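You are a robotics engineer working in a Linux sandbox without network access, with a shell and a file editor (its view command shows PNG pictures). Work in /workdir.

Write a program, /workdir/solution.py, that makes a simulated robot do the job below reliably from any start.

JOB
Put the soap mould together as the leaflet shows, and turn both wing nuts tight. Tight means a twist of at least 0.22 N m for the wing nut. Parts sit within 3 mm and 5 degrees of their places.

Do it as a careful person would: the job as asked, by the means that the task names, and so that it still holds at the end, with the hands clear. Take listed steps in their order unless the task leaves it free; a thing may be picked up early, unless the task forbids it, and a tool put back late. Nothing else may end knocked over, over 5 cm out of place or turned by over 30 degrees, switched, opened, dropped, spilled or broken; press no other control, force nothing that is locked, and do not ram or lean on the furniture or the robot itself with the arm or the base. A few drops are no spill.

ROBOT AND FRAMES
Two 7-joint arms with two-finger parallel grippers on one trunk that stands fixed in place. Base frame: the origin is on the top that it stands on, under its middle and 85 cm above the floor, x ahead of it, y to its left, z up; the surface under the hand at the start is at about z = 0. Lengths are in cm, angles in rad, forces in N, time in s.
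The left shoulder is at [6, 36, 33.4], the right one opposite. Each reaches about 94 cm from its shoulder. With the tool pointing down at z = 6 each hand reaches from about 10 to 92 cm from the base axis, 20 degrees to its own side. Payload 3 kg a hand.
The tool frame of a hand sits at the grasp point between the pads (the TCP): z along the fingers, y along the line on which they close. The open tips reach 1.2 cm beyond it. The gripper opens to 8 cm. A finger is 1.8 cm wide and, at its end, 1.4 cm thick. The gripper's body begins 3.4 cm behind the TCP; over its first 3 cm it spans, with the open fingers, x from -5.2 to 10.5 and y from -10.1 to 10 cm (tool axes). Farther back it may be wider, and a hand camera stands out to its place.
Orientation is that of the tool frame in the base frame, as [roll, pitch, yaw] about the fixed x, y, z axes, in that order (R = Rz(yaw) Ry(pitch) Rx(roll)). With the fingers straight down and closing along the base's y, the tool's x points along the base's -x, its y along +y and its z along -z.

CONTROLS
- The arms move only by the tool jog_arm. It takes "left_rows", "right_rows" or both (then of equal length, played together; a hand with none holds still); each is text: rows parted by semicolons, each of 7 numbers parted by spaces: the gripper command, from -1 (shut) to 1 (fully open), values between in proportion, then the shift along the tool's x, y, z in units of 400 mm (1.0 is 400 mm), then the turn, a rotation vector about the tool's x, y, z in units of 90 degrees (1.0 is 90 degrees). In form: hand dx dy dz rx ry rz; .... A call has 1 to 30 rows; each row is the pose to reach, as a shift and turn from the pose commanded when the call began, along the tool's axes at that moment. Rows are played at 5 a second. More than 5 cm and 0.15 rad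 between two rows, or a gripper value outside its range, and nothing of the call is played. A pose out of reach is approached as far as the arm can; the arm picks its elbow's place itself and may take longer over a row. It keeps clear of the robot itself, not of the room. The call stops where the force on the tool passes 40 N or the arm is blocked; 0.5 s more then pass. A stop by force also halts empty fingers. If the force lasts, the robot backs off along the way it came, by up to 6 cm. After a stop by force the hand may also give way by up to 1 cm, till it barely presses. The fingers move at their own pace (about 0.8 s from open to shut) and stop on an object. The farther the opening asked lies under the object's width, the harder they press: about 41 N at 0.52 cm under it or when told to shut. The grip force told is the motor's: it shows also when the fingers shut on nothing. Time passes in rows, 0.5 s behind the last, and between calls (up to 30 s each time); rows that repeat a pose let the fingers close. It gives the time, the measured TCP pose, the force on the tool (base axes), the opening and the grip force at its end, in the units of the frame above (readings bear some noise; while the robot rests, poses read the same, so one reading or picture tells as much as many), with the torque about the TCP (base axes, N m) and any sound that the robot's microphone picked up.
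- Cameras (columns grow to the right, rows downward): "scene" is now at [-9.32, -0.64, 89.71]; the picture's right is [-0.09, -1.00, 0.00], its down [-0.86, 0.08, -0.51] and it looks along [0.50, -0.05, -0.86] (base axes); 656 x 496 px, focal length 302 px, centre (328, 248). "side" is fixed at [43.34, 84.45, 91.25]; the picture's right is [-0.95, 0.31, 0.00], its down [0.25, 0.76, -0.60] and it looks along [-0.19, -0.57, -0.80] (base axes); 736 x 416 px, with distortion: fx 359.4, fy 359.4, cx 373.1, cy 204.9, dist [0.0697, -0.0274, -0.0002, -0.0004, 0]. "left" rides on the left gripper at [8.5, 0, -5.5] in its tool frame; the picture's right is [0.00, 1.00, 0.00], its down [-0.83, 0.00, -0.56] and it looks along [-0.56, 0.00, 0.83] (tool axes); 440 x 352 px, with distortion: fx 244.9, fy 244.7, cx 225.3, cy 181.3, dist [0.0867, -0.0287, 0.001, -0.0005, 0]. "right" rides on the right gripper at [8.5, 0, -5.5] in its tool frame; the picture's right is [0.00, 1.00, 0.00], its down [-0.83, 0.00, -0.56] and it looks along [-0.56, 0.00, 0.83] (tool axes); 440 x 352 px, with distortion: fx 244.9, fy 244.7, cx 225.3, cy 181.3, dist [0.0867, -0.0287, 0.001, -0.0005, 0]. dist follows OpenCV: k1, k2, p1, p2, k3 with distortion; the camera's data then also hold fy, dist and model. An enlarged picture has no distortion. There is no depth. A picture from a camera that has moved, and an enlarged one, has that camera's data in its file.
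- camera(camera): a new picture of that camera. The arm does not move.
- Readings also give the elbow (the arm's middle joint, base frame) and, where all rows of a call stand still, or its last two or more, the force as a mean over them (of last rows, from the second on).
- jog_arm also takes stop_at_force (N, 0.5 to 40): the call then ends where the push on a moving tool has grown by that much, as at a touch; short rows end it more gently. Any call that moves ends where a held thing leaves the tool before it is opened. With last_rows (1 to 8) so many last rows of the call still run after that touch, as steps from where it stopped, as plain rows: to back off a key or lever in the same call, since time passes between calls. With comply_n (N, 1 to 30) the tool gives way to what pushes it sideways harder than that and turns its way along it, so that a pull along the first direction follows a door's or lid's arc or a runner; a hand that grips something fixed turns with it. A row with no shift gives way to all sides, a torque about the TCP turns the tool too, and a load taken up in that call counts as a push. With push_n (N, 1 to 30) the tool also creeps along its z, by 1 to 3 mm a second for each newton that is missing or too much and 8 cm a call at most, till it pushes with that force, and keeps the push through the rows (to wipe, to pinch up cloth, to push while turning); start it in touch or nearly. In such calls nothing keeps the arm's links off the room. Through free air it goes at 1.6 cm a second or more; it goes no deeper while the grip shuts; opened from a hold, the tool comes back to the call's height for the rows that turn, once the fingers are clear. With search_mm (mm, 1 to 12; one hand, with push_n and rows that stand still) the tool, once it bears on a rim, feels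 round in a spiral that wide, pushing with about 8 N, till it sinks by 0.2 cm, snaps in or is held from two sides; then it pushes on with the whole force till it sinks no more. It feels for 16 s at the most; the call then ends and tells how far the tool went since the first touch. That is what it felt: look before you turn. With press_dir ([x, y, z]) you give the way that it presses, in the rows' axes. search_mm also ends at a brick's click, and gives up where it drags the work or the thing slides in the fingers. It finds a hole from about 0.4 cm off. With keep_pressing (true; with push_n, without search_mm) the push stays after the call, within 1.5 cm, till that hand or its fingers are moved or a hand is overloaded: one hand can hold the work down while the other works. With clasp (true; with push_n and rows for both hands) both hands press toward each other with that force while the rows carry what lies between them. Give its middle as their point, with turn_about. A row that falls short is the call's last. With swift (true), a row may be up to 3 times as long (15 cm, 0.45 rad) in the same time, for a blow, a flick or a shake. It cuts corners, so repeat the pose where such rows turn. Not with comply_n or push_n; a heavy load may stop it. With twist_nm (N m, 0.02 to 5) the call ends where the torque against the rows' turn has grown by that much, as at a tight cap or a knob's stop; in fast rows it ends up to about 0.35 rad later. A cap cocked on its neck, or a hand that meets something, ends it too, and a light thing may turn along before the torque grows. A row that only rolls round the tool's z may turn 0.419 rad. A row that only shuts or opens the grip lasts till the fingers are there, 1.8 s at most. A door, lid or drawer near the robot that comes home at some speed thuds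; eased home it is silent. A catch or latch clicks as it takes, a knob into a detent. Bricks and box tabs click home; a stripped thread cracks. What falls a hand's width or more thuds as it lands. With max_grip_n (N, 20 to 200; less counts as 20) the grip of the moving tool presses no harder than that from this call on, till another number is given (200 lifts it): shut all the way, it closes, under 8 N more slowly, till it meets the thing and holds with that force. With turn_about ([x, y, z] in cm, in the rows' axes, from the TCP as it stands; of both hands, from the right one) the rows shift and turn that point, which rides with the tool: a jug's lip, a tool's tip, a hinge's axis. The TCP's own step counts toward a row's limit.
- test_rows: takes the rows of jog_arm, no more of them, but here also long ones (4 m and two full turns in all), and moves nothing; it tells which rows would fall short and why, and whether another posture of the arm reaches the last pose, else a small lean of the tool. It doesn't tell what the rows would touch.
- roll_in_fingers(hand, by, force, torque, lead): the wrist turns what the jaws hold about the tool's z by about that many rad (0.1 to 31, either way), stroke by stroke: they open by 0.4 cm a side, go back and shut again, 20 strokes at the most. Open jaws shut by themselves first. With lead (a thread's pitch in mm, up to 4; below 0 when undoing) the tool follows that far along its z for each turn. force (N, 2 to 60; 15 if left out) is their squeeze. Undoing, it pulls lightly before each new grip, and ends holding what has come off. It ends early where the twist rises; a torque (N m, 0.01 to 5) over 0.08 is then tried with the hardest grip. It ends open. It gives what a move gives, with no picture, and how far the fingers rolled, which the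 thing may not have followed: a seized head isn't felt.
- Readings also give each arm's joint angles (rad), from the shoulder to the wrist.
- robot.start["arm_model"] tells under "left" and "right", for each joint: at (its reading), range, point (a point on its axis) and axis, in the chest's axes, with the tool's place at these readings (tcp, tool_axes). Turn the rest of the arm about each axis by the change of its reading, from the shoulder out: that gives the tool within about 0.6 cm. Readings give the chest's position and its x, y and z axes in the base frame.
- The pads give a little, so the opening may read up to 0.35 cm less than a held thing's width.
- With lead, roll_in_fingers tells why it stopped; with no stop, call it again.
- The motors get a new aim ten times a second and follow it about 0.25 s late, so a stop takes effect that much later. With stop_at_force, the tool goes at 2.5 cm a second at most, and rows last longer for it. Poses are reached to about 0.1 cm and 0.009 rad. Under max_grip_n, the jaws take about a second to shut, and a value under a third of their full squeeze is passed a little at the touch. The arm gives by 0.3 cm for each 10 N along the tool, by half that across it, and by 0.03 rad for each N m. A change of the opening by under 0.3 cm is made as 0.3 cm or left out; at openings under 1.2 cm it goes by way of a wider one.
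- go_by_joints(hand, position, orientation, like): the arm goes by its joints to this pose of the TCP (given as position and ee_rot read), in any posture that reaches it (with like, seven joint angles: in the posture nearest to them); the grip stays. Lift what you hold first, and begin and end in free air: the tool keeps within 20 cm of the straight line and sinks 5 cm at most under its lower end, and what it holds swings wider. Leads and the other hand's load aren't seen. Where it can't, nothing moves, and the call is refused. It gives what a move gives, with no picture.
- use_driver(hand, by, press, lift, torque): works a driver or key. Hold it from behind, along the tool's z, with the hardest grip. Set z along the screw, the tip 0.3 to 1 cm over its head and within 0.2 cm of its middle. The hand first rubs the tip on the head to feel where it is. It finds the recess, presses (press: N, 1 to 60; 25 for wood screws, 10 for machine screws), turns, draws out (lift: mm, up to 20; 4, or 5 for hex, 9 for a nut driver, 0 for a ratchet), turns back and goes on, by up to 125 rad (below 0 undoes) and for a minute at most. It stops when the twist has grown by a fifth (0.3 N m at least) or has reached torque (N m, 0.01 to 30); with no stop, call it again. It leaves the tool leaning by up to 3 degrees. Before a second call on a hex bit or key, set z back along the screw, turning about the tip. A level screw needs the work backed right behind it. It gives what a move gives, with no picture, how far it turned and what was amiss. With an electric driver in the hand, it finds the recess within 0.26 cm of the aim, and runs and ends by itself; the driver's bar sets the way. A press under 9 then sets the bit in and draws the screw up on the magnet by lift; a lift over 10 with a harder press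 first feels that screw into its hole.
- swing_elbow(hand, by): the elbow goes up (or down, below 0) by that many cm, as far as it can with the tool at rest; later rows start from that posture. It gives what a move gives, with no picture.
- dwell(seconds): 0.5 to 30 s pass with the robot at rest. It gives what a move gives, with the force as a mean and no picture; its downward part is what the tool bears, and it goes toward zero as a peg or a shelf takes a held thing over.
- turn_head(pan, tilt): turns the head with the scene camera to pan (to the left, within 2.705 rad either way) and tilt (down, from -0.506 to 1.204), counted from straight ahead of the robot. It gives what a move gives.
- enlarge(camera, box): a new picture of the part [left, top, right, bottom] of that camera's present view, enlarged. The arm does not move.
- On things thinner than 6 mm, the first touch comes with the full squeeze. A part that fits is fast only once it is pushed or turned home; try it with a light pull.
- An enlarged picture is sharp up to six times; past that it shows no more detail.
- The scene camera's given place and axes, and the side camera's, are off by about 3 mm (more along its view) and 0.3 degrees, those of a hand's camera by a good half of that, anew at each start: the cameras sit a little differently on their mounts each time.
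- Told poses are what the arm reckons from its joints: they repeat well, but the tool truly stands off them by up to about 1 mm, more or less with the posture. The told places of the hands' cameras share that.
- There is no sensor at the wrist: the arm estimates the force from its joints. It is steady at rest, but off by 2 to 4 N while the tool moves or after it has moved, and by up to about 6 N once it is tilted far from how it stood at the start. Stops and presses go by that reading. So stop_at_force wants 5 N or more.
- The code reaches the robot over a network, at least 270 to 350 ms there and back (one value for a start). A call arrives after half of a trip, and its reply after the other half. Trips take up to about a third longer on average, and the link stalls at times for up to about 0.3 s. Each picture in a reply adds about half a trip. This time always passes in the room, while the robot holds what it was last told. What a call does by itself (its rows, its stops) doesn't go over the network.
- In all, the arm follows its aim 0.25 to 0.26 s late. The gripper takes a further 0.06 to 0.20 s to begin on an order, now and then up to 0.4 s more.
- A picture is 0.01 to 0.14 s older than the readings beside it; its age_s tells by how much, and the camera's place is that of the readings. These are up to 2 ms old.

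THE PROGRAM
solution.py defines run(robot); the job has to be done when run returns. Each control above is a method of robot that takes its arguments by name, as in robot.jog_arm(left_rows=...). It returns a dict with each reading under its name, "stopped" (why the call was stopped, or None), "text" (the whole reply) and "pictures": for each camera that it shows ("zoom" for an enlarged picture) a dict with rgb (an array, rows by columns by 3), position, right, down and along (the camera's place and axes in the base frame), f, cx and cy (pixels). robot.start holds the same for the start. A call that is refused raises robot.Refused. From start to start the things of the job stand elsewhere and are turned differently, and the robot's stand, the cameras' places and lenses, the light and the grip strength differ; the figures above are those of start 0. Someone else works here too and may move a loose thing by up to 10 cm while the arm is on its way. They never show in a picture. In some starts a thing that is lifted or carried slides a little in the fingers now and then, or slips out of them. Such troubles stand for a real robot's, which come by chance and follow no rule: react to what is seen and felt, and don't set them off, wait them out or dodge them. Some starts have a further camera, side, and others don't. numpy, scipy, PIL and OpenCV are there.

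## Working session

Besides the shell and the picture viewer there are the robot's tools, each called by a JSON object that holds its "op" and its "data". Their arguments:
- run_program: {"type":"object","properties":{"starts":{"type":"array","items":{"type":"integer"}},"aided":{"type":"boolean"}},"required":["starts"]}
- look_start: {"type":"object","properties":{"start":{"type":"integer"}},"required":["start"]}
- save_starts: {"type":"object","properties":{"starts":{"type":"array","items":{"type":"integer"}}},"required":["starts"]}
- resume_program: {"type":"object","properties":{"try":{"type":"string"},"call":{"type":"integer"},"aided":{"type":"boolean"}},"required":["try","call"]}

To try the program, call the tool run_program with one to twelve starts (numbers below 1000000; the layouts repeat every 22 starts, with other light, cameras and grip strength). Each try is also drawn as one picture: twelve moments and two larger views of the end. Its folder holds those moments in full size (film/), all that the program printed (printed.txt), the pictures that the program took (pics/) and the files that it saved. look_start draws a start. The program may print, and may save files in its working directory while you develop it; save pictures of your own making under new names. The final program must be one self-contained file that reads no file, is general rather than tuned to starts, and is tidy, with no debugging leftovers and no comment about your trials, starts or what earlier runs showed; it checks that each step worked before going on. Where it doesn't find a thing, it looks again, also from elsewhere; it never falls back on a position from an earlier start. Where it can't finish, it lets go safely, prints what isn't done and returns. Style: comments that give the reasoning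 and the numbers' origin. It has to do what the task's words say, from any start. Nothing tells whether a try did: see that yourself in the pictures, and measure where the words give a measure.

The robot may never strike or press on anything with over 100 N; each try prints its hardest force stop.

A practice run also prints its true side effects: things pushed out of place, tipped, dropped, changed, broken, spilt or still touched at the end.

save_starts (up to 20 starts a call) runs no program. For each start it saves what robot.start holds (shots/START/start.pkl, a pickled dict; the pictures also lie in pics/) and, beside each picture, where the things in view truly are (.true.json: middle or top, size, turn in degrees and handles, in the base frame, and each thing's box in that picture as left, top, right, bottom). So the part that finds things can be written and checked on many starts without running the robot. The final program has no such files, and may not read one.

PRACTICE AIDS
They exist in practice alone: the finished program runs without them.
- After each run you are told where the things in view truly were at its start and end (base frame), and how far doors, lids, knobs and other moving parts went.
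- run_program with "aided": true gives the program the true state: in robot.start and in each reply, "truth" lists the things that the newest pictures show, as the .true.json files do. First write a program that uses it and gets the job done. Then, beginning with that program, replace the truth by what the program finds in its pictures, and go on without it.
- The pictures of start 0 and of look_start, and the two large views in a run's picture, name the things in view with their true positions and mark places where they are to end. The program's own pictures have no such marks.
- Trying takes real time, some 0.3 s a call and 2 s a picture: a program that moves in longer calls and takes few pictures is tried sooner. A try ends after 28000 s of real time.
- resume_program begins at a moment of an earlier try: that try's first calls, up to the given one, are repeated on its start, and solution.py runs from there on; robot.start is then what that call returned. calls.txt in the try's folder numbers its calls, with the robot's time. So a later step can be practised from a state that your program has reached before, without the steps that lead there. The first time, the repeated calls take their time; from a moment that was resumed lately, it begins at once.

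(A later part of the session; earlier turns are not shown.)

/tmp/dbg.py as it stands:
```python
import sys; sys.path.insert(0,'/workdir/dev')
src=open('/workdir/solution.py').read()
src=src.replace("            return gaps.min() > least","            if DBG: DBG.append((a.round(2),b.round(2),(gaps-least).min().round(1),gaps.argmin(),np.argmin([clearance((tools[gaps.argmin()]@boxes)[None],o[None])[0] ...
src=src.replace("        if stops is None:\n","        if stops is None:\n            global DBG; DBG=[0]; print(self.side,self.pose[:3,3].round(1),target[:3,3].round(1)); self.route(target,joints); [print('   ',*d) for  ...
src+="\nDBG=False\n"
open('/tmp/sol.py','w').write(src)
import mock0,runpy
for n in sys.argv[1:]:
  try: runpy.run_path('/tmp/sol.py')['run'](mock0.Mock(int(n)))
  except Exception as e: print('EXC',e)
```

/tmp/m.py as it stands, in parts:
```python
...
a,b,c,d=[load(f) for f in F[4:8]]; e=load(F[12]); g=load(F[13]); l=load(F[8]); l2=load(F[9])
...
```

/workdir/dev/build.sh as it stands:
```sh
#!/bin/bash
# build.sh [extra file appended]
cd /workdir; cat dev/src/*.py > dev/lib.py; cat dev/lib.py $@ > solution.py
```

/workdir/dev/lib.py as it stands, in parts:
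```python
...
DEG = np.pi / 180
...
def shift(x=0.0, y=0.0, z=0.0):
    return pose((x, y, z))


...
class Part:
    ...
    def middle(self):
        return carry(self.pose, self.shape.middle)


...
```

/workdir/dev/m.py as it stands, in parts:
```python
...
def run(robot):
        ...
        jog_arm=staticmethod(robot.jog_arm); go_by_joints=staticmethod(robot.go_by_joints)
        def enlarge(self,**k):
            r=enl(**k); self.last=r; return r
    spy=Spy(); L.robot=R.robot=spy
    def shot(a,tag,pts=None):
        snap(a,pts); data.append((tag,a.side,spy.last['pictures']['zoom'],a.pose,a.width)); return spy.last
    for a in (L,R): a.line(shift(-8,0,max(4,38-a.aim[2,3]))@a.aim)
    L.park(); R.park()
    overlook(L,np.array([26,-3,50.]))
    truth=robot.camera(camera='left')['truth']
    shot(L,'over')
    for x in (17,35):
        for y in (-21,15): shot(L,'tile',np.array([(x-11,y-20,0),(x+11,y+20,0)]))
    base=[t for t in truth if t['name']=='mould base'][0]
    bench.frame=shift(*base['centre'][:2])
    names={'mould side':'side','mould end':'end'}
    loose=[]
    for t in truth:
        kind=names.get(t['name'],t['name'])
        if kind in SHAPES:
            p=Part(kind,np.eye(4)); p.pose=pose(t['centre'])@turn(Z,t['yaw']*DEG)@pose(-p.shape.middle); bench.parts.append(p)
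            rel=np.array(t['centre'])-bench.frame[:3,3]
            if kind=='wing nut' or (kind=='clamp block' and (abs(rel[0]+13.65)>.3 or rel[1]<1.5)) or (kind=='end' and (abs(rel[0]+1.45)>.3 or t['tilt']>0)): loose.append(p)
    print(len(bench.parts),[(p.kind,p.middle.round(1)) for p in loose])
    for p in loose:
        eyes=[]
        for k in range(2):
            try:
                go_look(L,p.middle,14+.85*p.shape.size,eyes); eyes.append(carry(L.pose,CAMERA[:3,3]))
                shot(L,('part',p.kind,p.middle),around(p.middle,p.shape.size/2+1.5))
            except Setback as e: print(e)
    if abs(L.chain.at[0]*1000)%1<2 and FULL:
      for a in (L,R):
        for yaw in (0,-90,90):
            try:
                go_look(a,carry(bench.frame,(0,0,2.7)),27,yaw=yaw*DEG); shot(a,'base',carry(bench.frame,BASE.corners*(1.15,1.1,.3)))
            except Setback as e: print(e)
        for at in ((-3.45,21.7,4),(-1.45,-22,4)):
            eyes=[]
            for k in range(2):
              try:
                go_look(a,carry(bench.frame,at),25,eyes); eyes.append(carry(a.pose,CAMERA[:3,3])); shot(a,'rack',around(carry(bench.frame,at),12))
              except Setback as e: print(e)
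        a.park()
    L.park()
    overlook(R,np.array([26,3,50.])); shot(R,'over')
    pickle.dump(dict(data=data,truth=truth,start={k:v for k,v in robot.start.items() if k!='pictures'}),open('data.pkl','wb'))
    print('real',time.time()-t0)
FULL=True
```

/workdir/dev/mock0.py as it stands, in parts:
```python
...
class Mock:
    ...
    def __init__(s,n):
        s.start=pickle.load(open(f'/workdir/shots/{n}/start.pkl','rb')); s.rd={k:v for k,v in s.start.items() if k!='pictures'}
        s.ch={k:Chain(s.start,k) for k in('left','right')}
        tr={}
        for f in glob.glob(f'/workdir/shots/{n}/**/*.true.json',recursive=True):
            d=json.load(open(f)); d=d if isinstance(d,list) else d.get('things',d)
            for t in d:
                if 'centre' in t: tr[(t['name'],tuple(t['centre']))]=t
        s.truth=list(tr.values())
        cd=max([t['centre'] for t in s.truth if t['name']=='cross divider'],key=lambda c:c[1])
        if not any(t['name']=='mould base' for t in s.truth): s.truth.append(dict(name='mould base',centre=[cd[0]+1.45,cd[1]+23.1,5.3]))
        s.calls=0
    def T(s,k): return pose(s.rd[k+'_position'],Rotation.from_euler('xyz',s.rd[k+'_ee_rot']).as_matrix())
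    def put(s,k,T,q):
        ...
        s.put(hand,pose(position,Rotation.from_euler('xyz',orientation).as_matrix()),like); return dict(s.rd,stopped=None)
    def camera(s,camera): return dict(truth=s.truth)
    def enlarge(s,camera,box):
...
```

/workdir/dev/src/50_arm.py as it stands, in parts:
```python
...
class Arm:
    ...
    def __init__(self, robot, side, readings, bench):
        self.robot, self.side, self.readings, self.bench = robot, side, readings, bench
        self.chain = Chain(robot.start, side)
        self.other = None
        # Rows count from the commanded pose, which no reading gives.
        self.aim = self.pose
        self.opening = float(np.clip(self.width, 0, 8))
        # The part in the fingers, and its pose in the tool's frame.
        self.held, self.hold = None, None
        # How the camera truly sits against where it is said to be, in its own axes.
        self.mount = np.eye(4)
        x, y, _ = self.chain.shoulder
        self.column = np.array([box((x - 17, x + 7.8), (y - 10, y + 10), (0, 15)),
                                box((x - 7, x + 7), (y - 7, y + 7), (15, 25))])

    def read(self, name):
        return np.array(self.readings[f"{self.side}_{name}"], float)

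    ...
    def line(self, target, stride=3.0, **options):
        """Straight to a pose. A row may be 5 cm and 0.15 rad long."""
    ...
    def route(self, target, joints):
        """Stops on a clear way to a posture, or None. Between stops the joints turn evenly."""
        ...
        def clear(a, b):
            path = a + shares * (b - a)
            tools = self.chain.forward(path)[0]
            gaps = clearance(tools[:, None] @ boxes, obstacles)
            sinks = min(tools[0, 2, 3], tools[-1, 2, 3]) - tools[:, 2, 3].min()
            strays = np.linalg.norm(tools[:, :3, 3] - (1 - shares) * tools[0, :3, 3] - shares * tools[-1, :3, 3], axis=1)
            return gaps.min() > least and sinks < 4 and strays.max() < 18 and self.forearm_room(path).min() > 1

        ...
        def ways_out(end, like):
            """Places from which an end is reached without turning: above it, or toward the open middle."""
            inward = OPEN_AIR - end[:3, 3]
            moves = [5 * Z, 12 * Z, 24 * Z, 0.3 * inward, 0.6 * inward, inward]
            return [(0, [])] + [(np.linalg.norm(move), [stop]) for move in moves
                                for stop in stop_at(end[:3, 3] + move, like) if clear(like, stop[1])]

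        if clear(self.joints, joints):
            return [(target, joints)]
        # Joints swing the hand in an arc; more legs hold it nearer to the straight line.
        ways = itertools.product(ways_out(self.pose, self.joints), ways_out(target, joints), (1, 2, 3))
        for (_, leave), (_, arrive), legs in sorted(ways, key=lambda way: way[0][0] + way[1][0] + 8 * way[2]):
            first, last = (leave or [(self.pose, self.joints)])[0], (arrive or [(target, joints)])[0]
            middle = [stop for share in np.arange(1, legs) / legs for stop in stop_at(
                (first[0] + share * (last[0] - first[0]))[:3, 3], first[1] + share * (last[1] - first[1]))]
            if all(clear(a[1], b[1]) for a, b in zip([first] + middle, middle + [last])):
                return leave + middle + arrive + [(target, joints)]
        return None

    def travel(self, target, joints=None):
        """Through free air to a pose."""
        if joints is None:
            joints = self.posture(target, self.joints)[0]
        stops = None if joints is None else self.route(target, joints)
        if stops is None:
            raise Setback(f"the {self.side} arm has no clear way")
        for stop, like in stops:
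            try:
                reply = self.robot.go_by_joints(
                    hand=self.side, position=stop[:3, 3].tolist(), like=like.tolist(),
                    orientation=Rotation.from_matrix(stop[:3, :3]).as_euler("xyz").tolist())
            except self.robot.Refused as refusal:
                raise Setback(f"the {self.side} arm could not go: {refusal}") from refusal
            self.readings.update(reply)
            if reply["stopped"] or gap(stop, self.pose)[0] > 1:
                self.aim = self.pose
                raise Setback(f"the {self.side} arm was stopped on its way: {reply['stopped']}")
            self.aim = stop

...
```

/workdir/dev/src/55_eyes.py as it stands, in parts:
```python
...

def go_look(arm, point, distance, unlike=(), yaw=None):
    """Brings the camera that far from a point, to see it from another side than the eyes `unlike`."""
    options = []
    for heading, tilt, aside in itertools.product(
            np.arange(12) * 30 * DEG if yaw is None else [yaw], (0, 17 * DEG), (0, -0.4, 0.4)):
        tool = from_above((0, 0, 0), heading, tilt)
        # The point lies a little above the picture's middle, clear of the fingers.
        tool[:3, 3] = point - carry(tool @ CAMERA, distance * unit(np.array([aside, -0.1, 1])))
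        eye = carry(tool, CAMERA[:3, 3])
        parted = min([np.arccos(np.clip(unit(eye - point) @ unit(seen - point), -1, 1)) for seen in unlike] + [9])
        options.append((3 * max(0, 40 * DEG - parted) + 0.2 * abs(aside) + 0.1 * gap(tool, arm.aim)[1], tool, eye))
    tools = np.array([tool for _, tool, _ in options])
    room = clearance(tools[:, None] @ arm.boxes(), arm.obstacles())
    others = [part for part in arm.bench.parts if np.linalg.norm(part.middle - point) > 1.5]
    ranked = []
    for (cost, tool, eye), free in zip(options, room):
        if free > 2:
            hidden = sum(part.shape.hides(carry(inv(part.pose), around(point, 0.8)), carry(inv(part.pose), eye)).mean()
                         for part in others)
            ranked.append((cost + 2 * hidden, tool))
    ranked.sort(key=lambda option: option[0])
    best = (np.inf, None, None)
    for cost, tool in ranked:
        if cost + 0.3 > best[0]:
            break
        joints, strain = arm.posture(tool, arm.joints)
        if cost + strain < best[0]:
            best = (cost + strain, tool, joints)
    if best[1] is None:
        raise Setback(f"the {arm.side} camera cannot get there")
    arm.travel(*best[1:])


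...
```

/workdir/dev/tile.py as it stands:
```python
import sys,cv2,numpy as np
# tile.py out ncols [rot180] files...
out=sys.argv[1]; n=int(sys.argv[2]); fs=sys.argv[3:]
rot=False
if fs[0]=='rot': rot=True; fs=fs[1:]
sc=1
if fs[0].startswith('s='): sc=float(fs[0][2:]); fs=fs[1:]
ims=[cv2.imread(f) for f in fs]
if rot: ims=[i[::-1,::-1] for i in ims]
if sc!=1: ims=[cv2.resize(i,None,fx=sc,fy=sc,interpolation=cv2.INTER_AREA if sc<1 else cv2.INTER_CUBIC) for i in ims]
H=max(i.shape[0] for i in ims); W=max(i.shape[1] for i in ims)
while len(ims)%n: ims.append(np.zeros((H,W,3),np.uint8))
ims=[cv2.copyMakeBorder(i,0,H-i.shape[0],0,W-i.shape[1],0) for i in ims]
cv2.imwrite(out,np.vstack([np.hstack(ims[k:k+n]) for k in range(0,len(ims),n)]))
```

```bash
cd /workdir && python - <<'EOF'
s=open('dev/src/50_arm.py').read()
s=s.replace('''        # Joints swing the hand in an arc; more legs hold it nearer to the straight line.
        ways = itertools.product(ways_out(self.pose, self.joints), ways_out(target, joints), (1, 2, 3))
''','''        exits, back = ways_out(self.pose, self.joints), [(self.pose, self.joints)]
        for stop in self.trail[:-6:-1]:  # out of a tight corner, the way in may be the only one
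            if not clear(back[-1][1], stop[1]):
                break
            back.append(stop)
            exits.append((20 * len(back), back[1:]))
        # Joints swing the hand in an arc; more legs hold it nearer to the straight line.
        ways = itertools.product(exits, ways_out(target, joints), (1, 2, 3))
''').replace("first, last = (leave or [(self.pose, self.joints)])[0],","first, last = (leave or back[:1])[-1],")
s=s.replace('''        for stop, like in stops:
            try:''','''        for stop, like in stops:
            self.trail.append((self.pose, self.joints))
            try:''')
s=s.replace('''        self.other = None
''','''        self.other, self.trail = None, []
''')
open('dev/src/50_arm.py','w').write(s)
s=open('dev/src/55_eyes.py').read()
s=s.replace("ranked.append((cost + 2 * hidden, tool))","ranked.append((cost + 2 * hidden + 0.3 * (4 - free), tool))")
s=s.replace("        if cost + strain < best[0]:","        if cost + strain < best[0] and arm.route(tool, joints):")
open('dev/src/55_eyes.py','w').write(s)
EOF
dev/build.sh dev/m.py; cd /tmp && python /tmp/dbg.py 2 3 6 8 10 11 13 15 16 17 20 21 2>&1 | grep -v "^go\|zoom\|^12" | cut -c1-170 | head -60
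```

```text
real 3.4260144233703613
the right camera cannot get there
real 3.1506187915802
real 3.7168679237365723
the right camera cannot get there
real 2.593846559524536
real 2.1197502613067627
the right camera cannot get there
real 2.4928300380706787
real 2.7279367446899414
real 2.7742347717285156
the left camera cannot get there
the left camera cannot get there
real 2.5460894107818604
real 1.9235763549804688
real 2.9846575260162354
real 2.9009814262390137
```

{"op": "run_program", "data": {"starts": [0,7], "aided": true}}

```text
start 0: the program ran to its end; ended at 106 s after 56 calls; force stops 0; side effects: none; picture: runs/018_start0/film.png
truly, at the start (base frame, cm): mould side middle [28.3, 28.8, 3.7], turned 0.0 degrees; mould side middle [28.3, 21.0, 3.7], turned 0.0 degrees; long divider middle [28.3, 24.9, 3.7], turned 0.0 degrees; mould end middle [30.3, -13.7, 3.4], turned 0.0 degrees; mould end middle [30.3, -17.0, 3.4], turned 0.0 degrees; cross divider middle [30.3, -19.9, 3.4], turned 0.0 degrees; cross divider middle [30.3, -22.6, 3.4], turned 0.0 degrees; cross divider middle [30.3, -25.3, 3.4], turned 0.0 degrees; clamp block middle [18.1, 13.1, 3.6], turned -90.0 degrees; clamp block middle [18.1, 5.1, 3.6], turned -90.0 degrees; wing nut middle [15.4, -6.0, 1.7], turned 129.0 degrees; wing nut middle [17.0, -14.3, 1.7], turned -103.0 degrees; sprayer pump handle middle [58.0, 7.0, 24.1], slid to 0.0 (shut 0.0, open 9.0); shutter crank middle [65.1, -23.0, 38.4], turned to 0.0 degrees (shut 0.0, open 360.0); stain spray trigger middle [45.3, 20.3, 18.3], turned to -0.0 degrees (shut 0.0, open 18.0); battery charger plug middle [70.7, -19.0, 14.0], turned -90.0 degrees
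truly, at the end (base frame, cm): mould side middle [28.3, 28.8, 3.7], turned 0.0 degrees; mould side middle [28.3, 21.0, 3.7], turned 0.0 degrees; long divider middle [28.3, 24.9, 3.7], turned 0.0 degrees; mould end middle [30.3, -13.7, 3.4], turned 0.0 degrees; mould end middle [30.3, -17.0, 3.4], turned 0.0 degrees; cross divider middle [30.3, -19.9, 3.4], turned 0.0 degrees; cross divider middle [30.3, -22.6, 3.4], turned 0.0 degrees; cross divider middle [30.3, -25.3, 3.4], turned 0.0 degrees; clamp block middle [18.1, 13.1, 3.6], turned -90.0 degrees; clamp block middle [18.1, 5.1, 3.6], turned -90.0 degrees; wing nut middle [15.4, -6.0, 1.7], turned 129.0 degrees; wing nut middle [17.0, -14.3, 1.7], turned -103.0 degrees; stain spray trigger middle [45.3, 20.3, 18.3], turned to -0.0 degrees (shut 0.0, open 18.0); sprayer pump handle middle [58.0, 7.0, 24.1], slid to 0.0 (shut 0.0, open 9.0); softener pump middle [59.0, 64.0, 22.9], slid to -0.0 (shut 0.0, open 1.3); soap mould leaflet middle [42.4, 52.8, 13.3], turned -90.0 degrees
truly, parts that move: sprayer pump handle slides from 0 (shut) to 90 (open) mm: 0 at the start, 0 to 0 on the way, 0 at the end; shutter crank turns from 0 (shut) to 360 (open) degrees: 0 at the start, 0 to 0 on the way, 0 at the end; stain spray trigger turns from 0 (shut) to 18 (open) degrees: -0 at the start, -0 to -0 on the way, -0 at the end; grater drum turns from 0 (shut) to 360 (open) degrees: 0 at the start, 0 to 0 on the way, 0 at the end; softener pump slides from 0 (shut) to 13 (open) mm: -0 at the start, -0 to -0 on the way, -0 at the end; detergent pump slides from 0 (shut) to 13 (open) mm: -0 at the start, -0 to -0 on the way, -0 at the end; soap flaker crank turns from 0 (shut) to 360 (open) degrees: 0 at the start,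 0 to 0 on the way, 0 at the end
12 [('wing nut', array([15.4, -6. ,  1.7])), ('wing nut', array([ 17. , -14.3,   1.7]))]
real 67.55431199073792

start 7: the program crashed; ended at 15 s after 11 calls; force stops 0; side effects: none; picture: runs/018_start7/film.png
truly, at the start (base frame, cm): mould side middle [33.3, 23.8, 3.7], turned 0.0 degrees; mould side middle [33.3, 16.0, 3.7], turned 0.0 degrees; long divider middle [33.3, 19.9, 3.7], turned 0.0 degrees; mould end middle [35.3, -18.7, 3.4], turned 0.0 degrees; mould end middle [24.5, -29.7, 3.1], turned 94.0 degrees; cross divider middle [35.3, -24.9, 3.4], turned 0.0 degrees; cross divider middle [35.3, -27.6, 3.4], turned 0.0 degrees; cross divider middle [35.3, -30.3, 3.4], turned 0.0 degrees; clamp block middle [23.1, 8.2, 3.6], turned -90.0 degrees; clamp block middle [16.5, -24.8, 1.3], turned 100.0 degrees; wing nut middle [23.1, -8.0, 2.0], turned -90.0 degrees; wing nut middle [24.2, -17.2, 1.7], turned -136.0 degrees; sprayer pump handle middle [63.0, 2.0, 24.1], slid to 0.0 (shut 0.0, open 9.0); sprayer trigger button middle [63.0, -3.8, 21.0], slid to -0.0 (shut 0.0, open 0.4); sprayer vent button middle [66.4, 2.0, 19.0], slid to -0.0 (shut 0.0, open 0.4); stain spray trigger middle [50.3, 15.3, 18.3], turned to -0.0 degrees (shut 0.0, open 18.0)
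truly, at the end (base frame, cm): mould side middle [33.3, 23.8, 3.7], turned 0.0 degrees; mould side middle [33.3, 16.0, 3.7], turned 0.0 degrees; long divider middle [33.3, 19.9, 3.7], turned 0.0 degrees; mould end middle [35.3, -18.7, 3.4], turned 0.0 degrees; mould end middle [24.5, -29.7, 3.1], turned 94.0 degrees; cross divider middle [35.3, -24.9, 3.4], turned 0.0 degrees; cross divider middle [35.3, -27.6, 3.4], turned 0.0 degrees; cross divider middle [35.3, -30.3, 3.4], turned 0.0 degrees; clamp block middle [23.1, 8.2, 3.6], turned -90.0 degrees; clamp block middle [16.5, -24.8, 1.3], turned 100.0 degrees; wing nut middle [23.1, -8.0, 2.0], turned -90.0 degrees; wing nut middle [24.2, -17.2, 1.7], turned -136.0 degrees; grater drum middle [38.0, -43.0, 13.5], turned to 0.0 degrees (shut 0.0, open 360.0); stain spray trigger middle [50.3, 15.3, 18.3], turned to -0.0 degrees (shut 0.0, open 18.0); sprayer pump handle middle [63.0, 2.0, 24.1], slid to 0.0 (shut 0.0, open 9.0); soap flaker crank middle [29.3, -43.0, 9.8], turned to 0.0 degrees (shut 0.0, open 360.0)
truly, parts that move: sprayer pump handle slides from 0 (shut) to 90 (open) mm: 0 at the start, 0 to 0 on the way, 0 at the end; sprayer trigger button slides from 0 (shut) to 4 (open) mm: -0 at the start, -0 to -0 on the way, -0 at the end; sprayer vent button slides from 0 (shut) to 4 (open) mm: -0 at the start, -0 to -0 on the way, -0 at the end; stain spray trigger turns from 0 (shut) to 18 (open) degrees: -0 at the start, -0 to -0 on the way, -0 at the end; grater drum turns from 0 (shut) to 360 (open) degrees: 0 at the start, 0 to 0 on the way, 0 at the end; soap flaker crank turns from 0 (shut) to 360 (open) degrees: 0 at the start, 0 to 0 on the way, 0 at the end; flake drawer slides from 0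 (shut) to 80 (open) mm: 0 at the start, 0 to 0 on the way, 0 at the end; shutter crank turns from 0 (shut) to 360 (open) degrees: 0 at the start, 0 to 0 on the way, 0 at the end
Traceback (most recent call last):
  File "solution.py", line 726, in run
    base=[t for t in truth if t['name']=='mould base'][0]
         ~~~~~~~~~~~~~~~~~~~~~~~~~~~~~~~~~~~~~~~~~~~~~^^^
IndexError: list index out of range
```

```bash
cd /workdir; ls runs | tail -2; ls runs/018_start7 runs/018_start7/pics | head -40 | tr '\n' ' '
```

```text
018_start0
018_start7
runs/018_start7: calls.txt film film.png pics printed.txt solution.py  runs/018_start7/pics: 000_left.json 000_left.png 000_right.json 000_right.png 000_scene.json 000_scene.png 000_side.json 000_side.png 008_left.json 008_left.png 009_zoom.json 009_zoom.png 010_zoom.json 010_zoom.png 011_zoom.json 011_zoom.png 012_zoom.json 012_zoom.png 013_zoom.json 013_zoom.png 
```

```bash
cd /workdir && ls runs/018_start0; P=runs/018_start0/pics; F=($(ls $P/*zoom.png)); python dev/tile.py /tmp/a.png 3 ${F[@]:0:12}
```

```text
calls.txt
data.pkl
film
film.png
pics
printed.txt
solution.py
```

View /tmp/a.png

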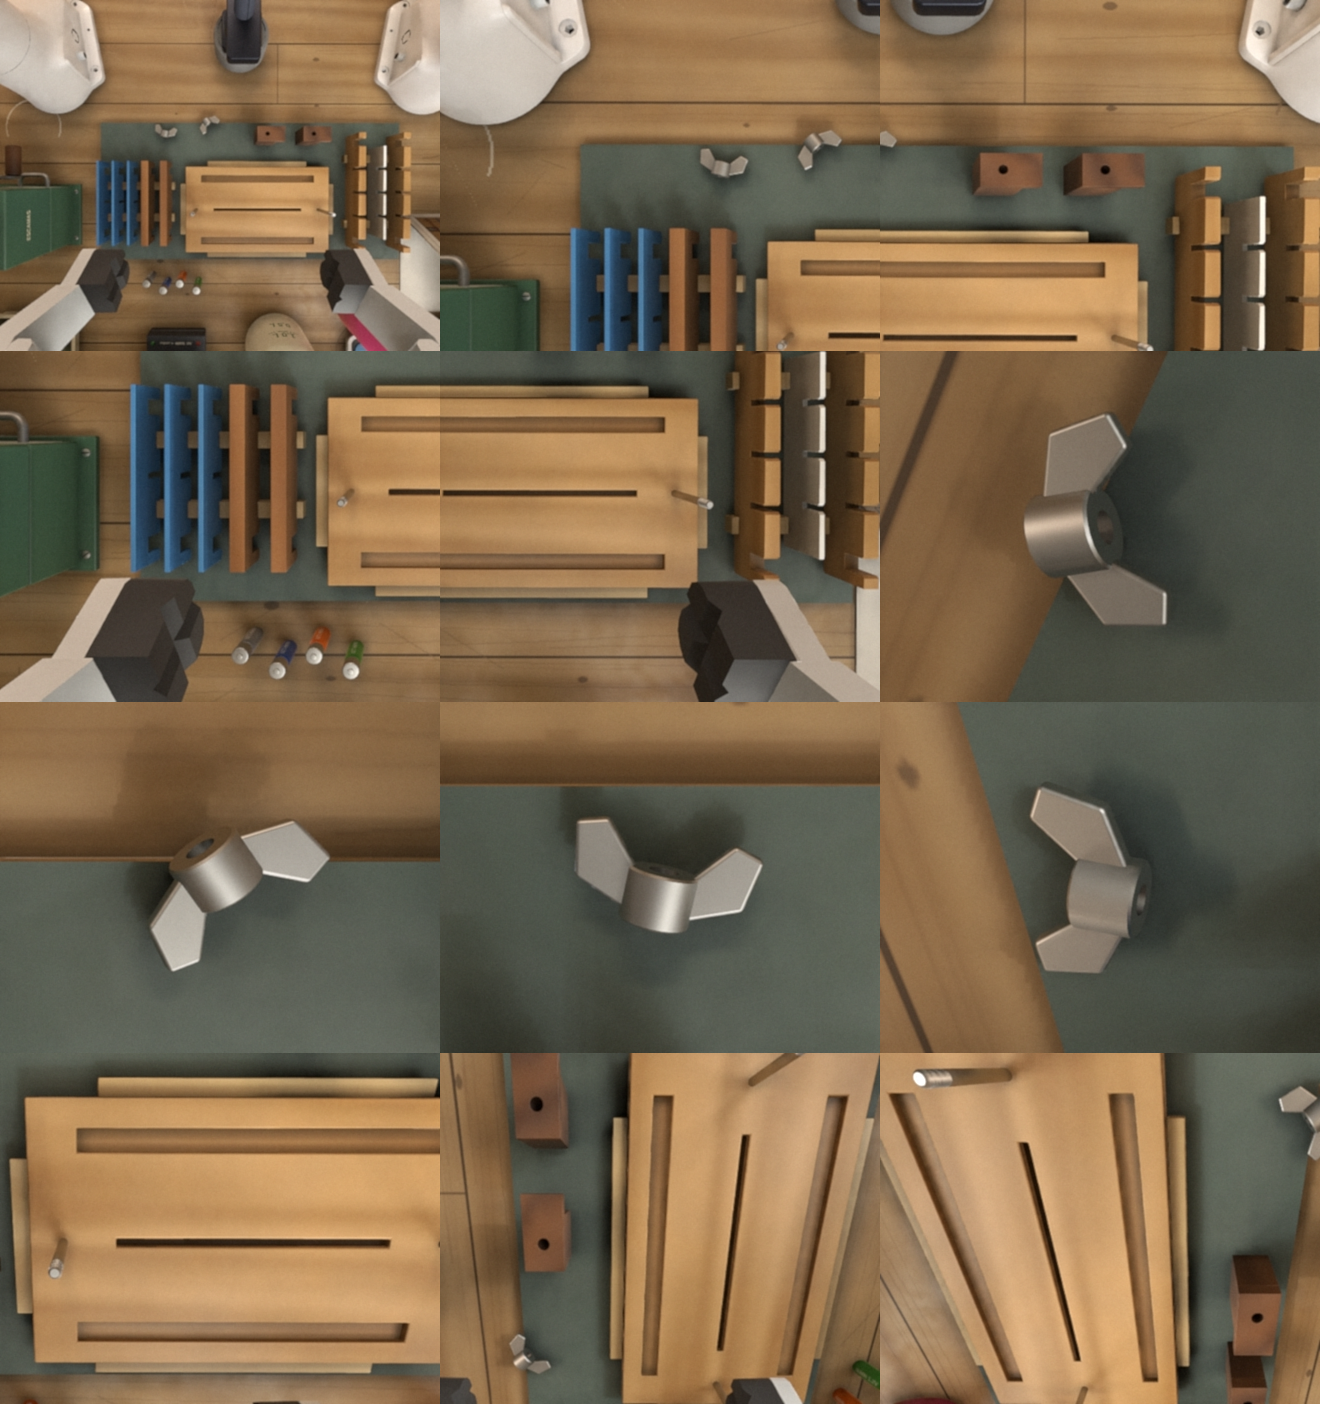

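```bash
cd /workdir && python - <<'EOF'
s=open('dev/m.py').read()
s=s.replace("np.array([26,-3,50.])","np.array([31,-3,50.])").replace("np.array([26,3,50.])","np.array([31,3,50.])")
s=s.replace("""    base=[t for t in truth if t['name']=='mould base'][0]
    bench.frame=shift(*base['centre'][:2])
""","""    truth+=[t for t in robot.start['truth'] if 'centre' in t and not any(u['name']==t['name'] and u.get('centre')==t['centre'] for u in truth)]
    cd=max([t['centre'] for t in truth if t['name']=='cross divider'],key=lambda c:c[1])
    bench.frame=shift(cd[0]+1.45,cd[1]+23.1)
    FULL=any(t['name']=='wing nut' and t['centre'][:2] in ([24.8,-16.6],[24.7,-3.9],[22.6,-25.7]) for t in truth)
""").replace("FULL=True\n","").replace("abs(L.chain.at[0]*1000)%1<2 and ","")
s=s.replace("go_look(L,p.middle,14+.85*p.shape.size,eyes)","go_look(L,p.middle,p.shape.size/2,eyes)").replace("(0,0,2.7)),27,yaw","(0,0,2.7)),14,yaw").replace("at),25,eyes","at),11,eyes")
s=s.replace("    print(len(bench.parts),[(p.kind,p.middle.round(1)) for p in loose])\n","    print(len(bench.parts))\n")
s=s.replace("def camera","def camera")
open('dev/m.py','w').write(s)
s=open('dev/src/55_eyes.py').read()
s=s.replace('''def go_look(arm, point, distance, unlike=(), yaw=None):
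    """Brings the camera that far from a point, to see it from another side than the eyes `unlike`."""
    options = []
    for heading, tilt, aside in itertools.product(
            np.arange(12) * 30 * DEG if yaw is None else [yaw], (0, 17 * DEG), (0, -0.4, 0.4)):''','''def go_look(arm, point, radius, unlike=(), yaw=None):
    """Brings the camera to a thing of that radius, to see it from another side than the eyes `unlike`."""
    distance = 16 + radius  # the fingers, 10 cm ahead of the camera, stay well clear of it
    leeway = min(0.4, 0.7 - radius / distance)
    options = []
    for heading, tilt, aside in itertools.product(
            np.arange(12) * 30 * DEG if yaw is None else [yaw], (0, 17 * DEG), (0, -leeway, leeway)):''')
open('dev/src/55_eyes.py','w').write(s)
s=open('dev/mock0.py').read()
s=s.replace("        s.calls=0\n","        s.calls=0; s.start['truth']=s.truth\n").replace("dict(truth=s.truth)","dict(truth=list(s.truth))")
open('dev/mock0.py','w').write(s)
EOF
dev/build.sh dev/m.py; python dev/mock0.py $(seq 1 21) 2>&1 | grep -v "^go\|zoom\|^12\|^real"
```

```text
the right camera cannot get there
the left camera cannot get there
the left camera cannot get there
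```

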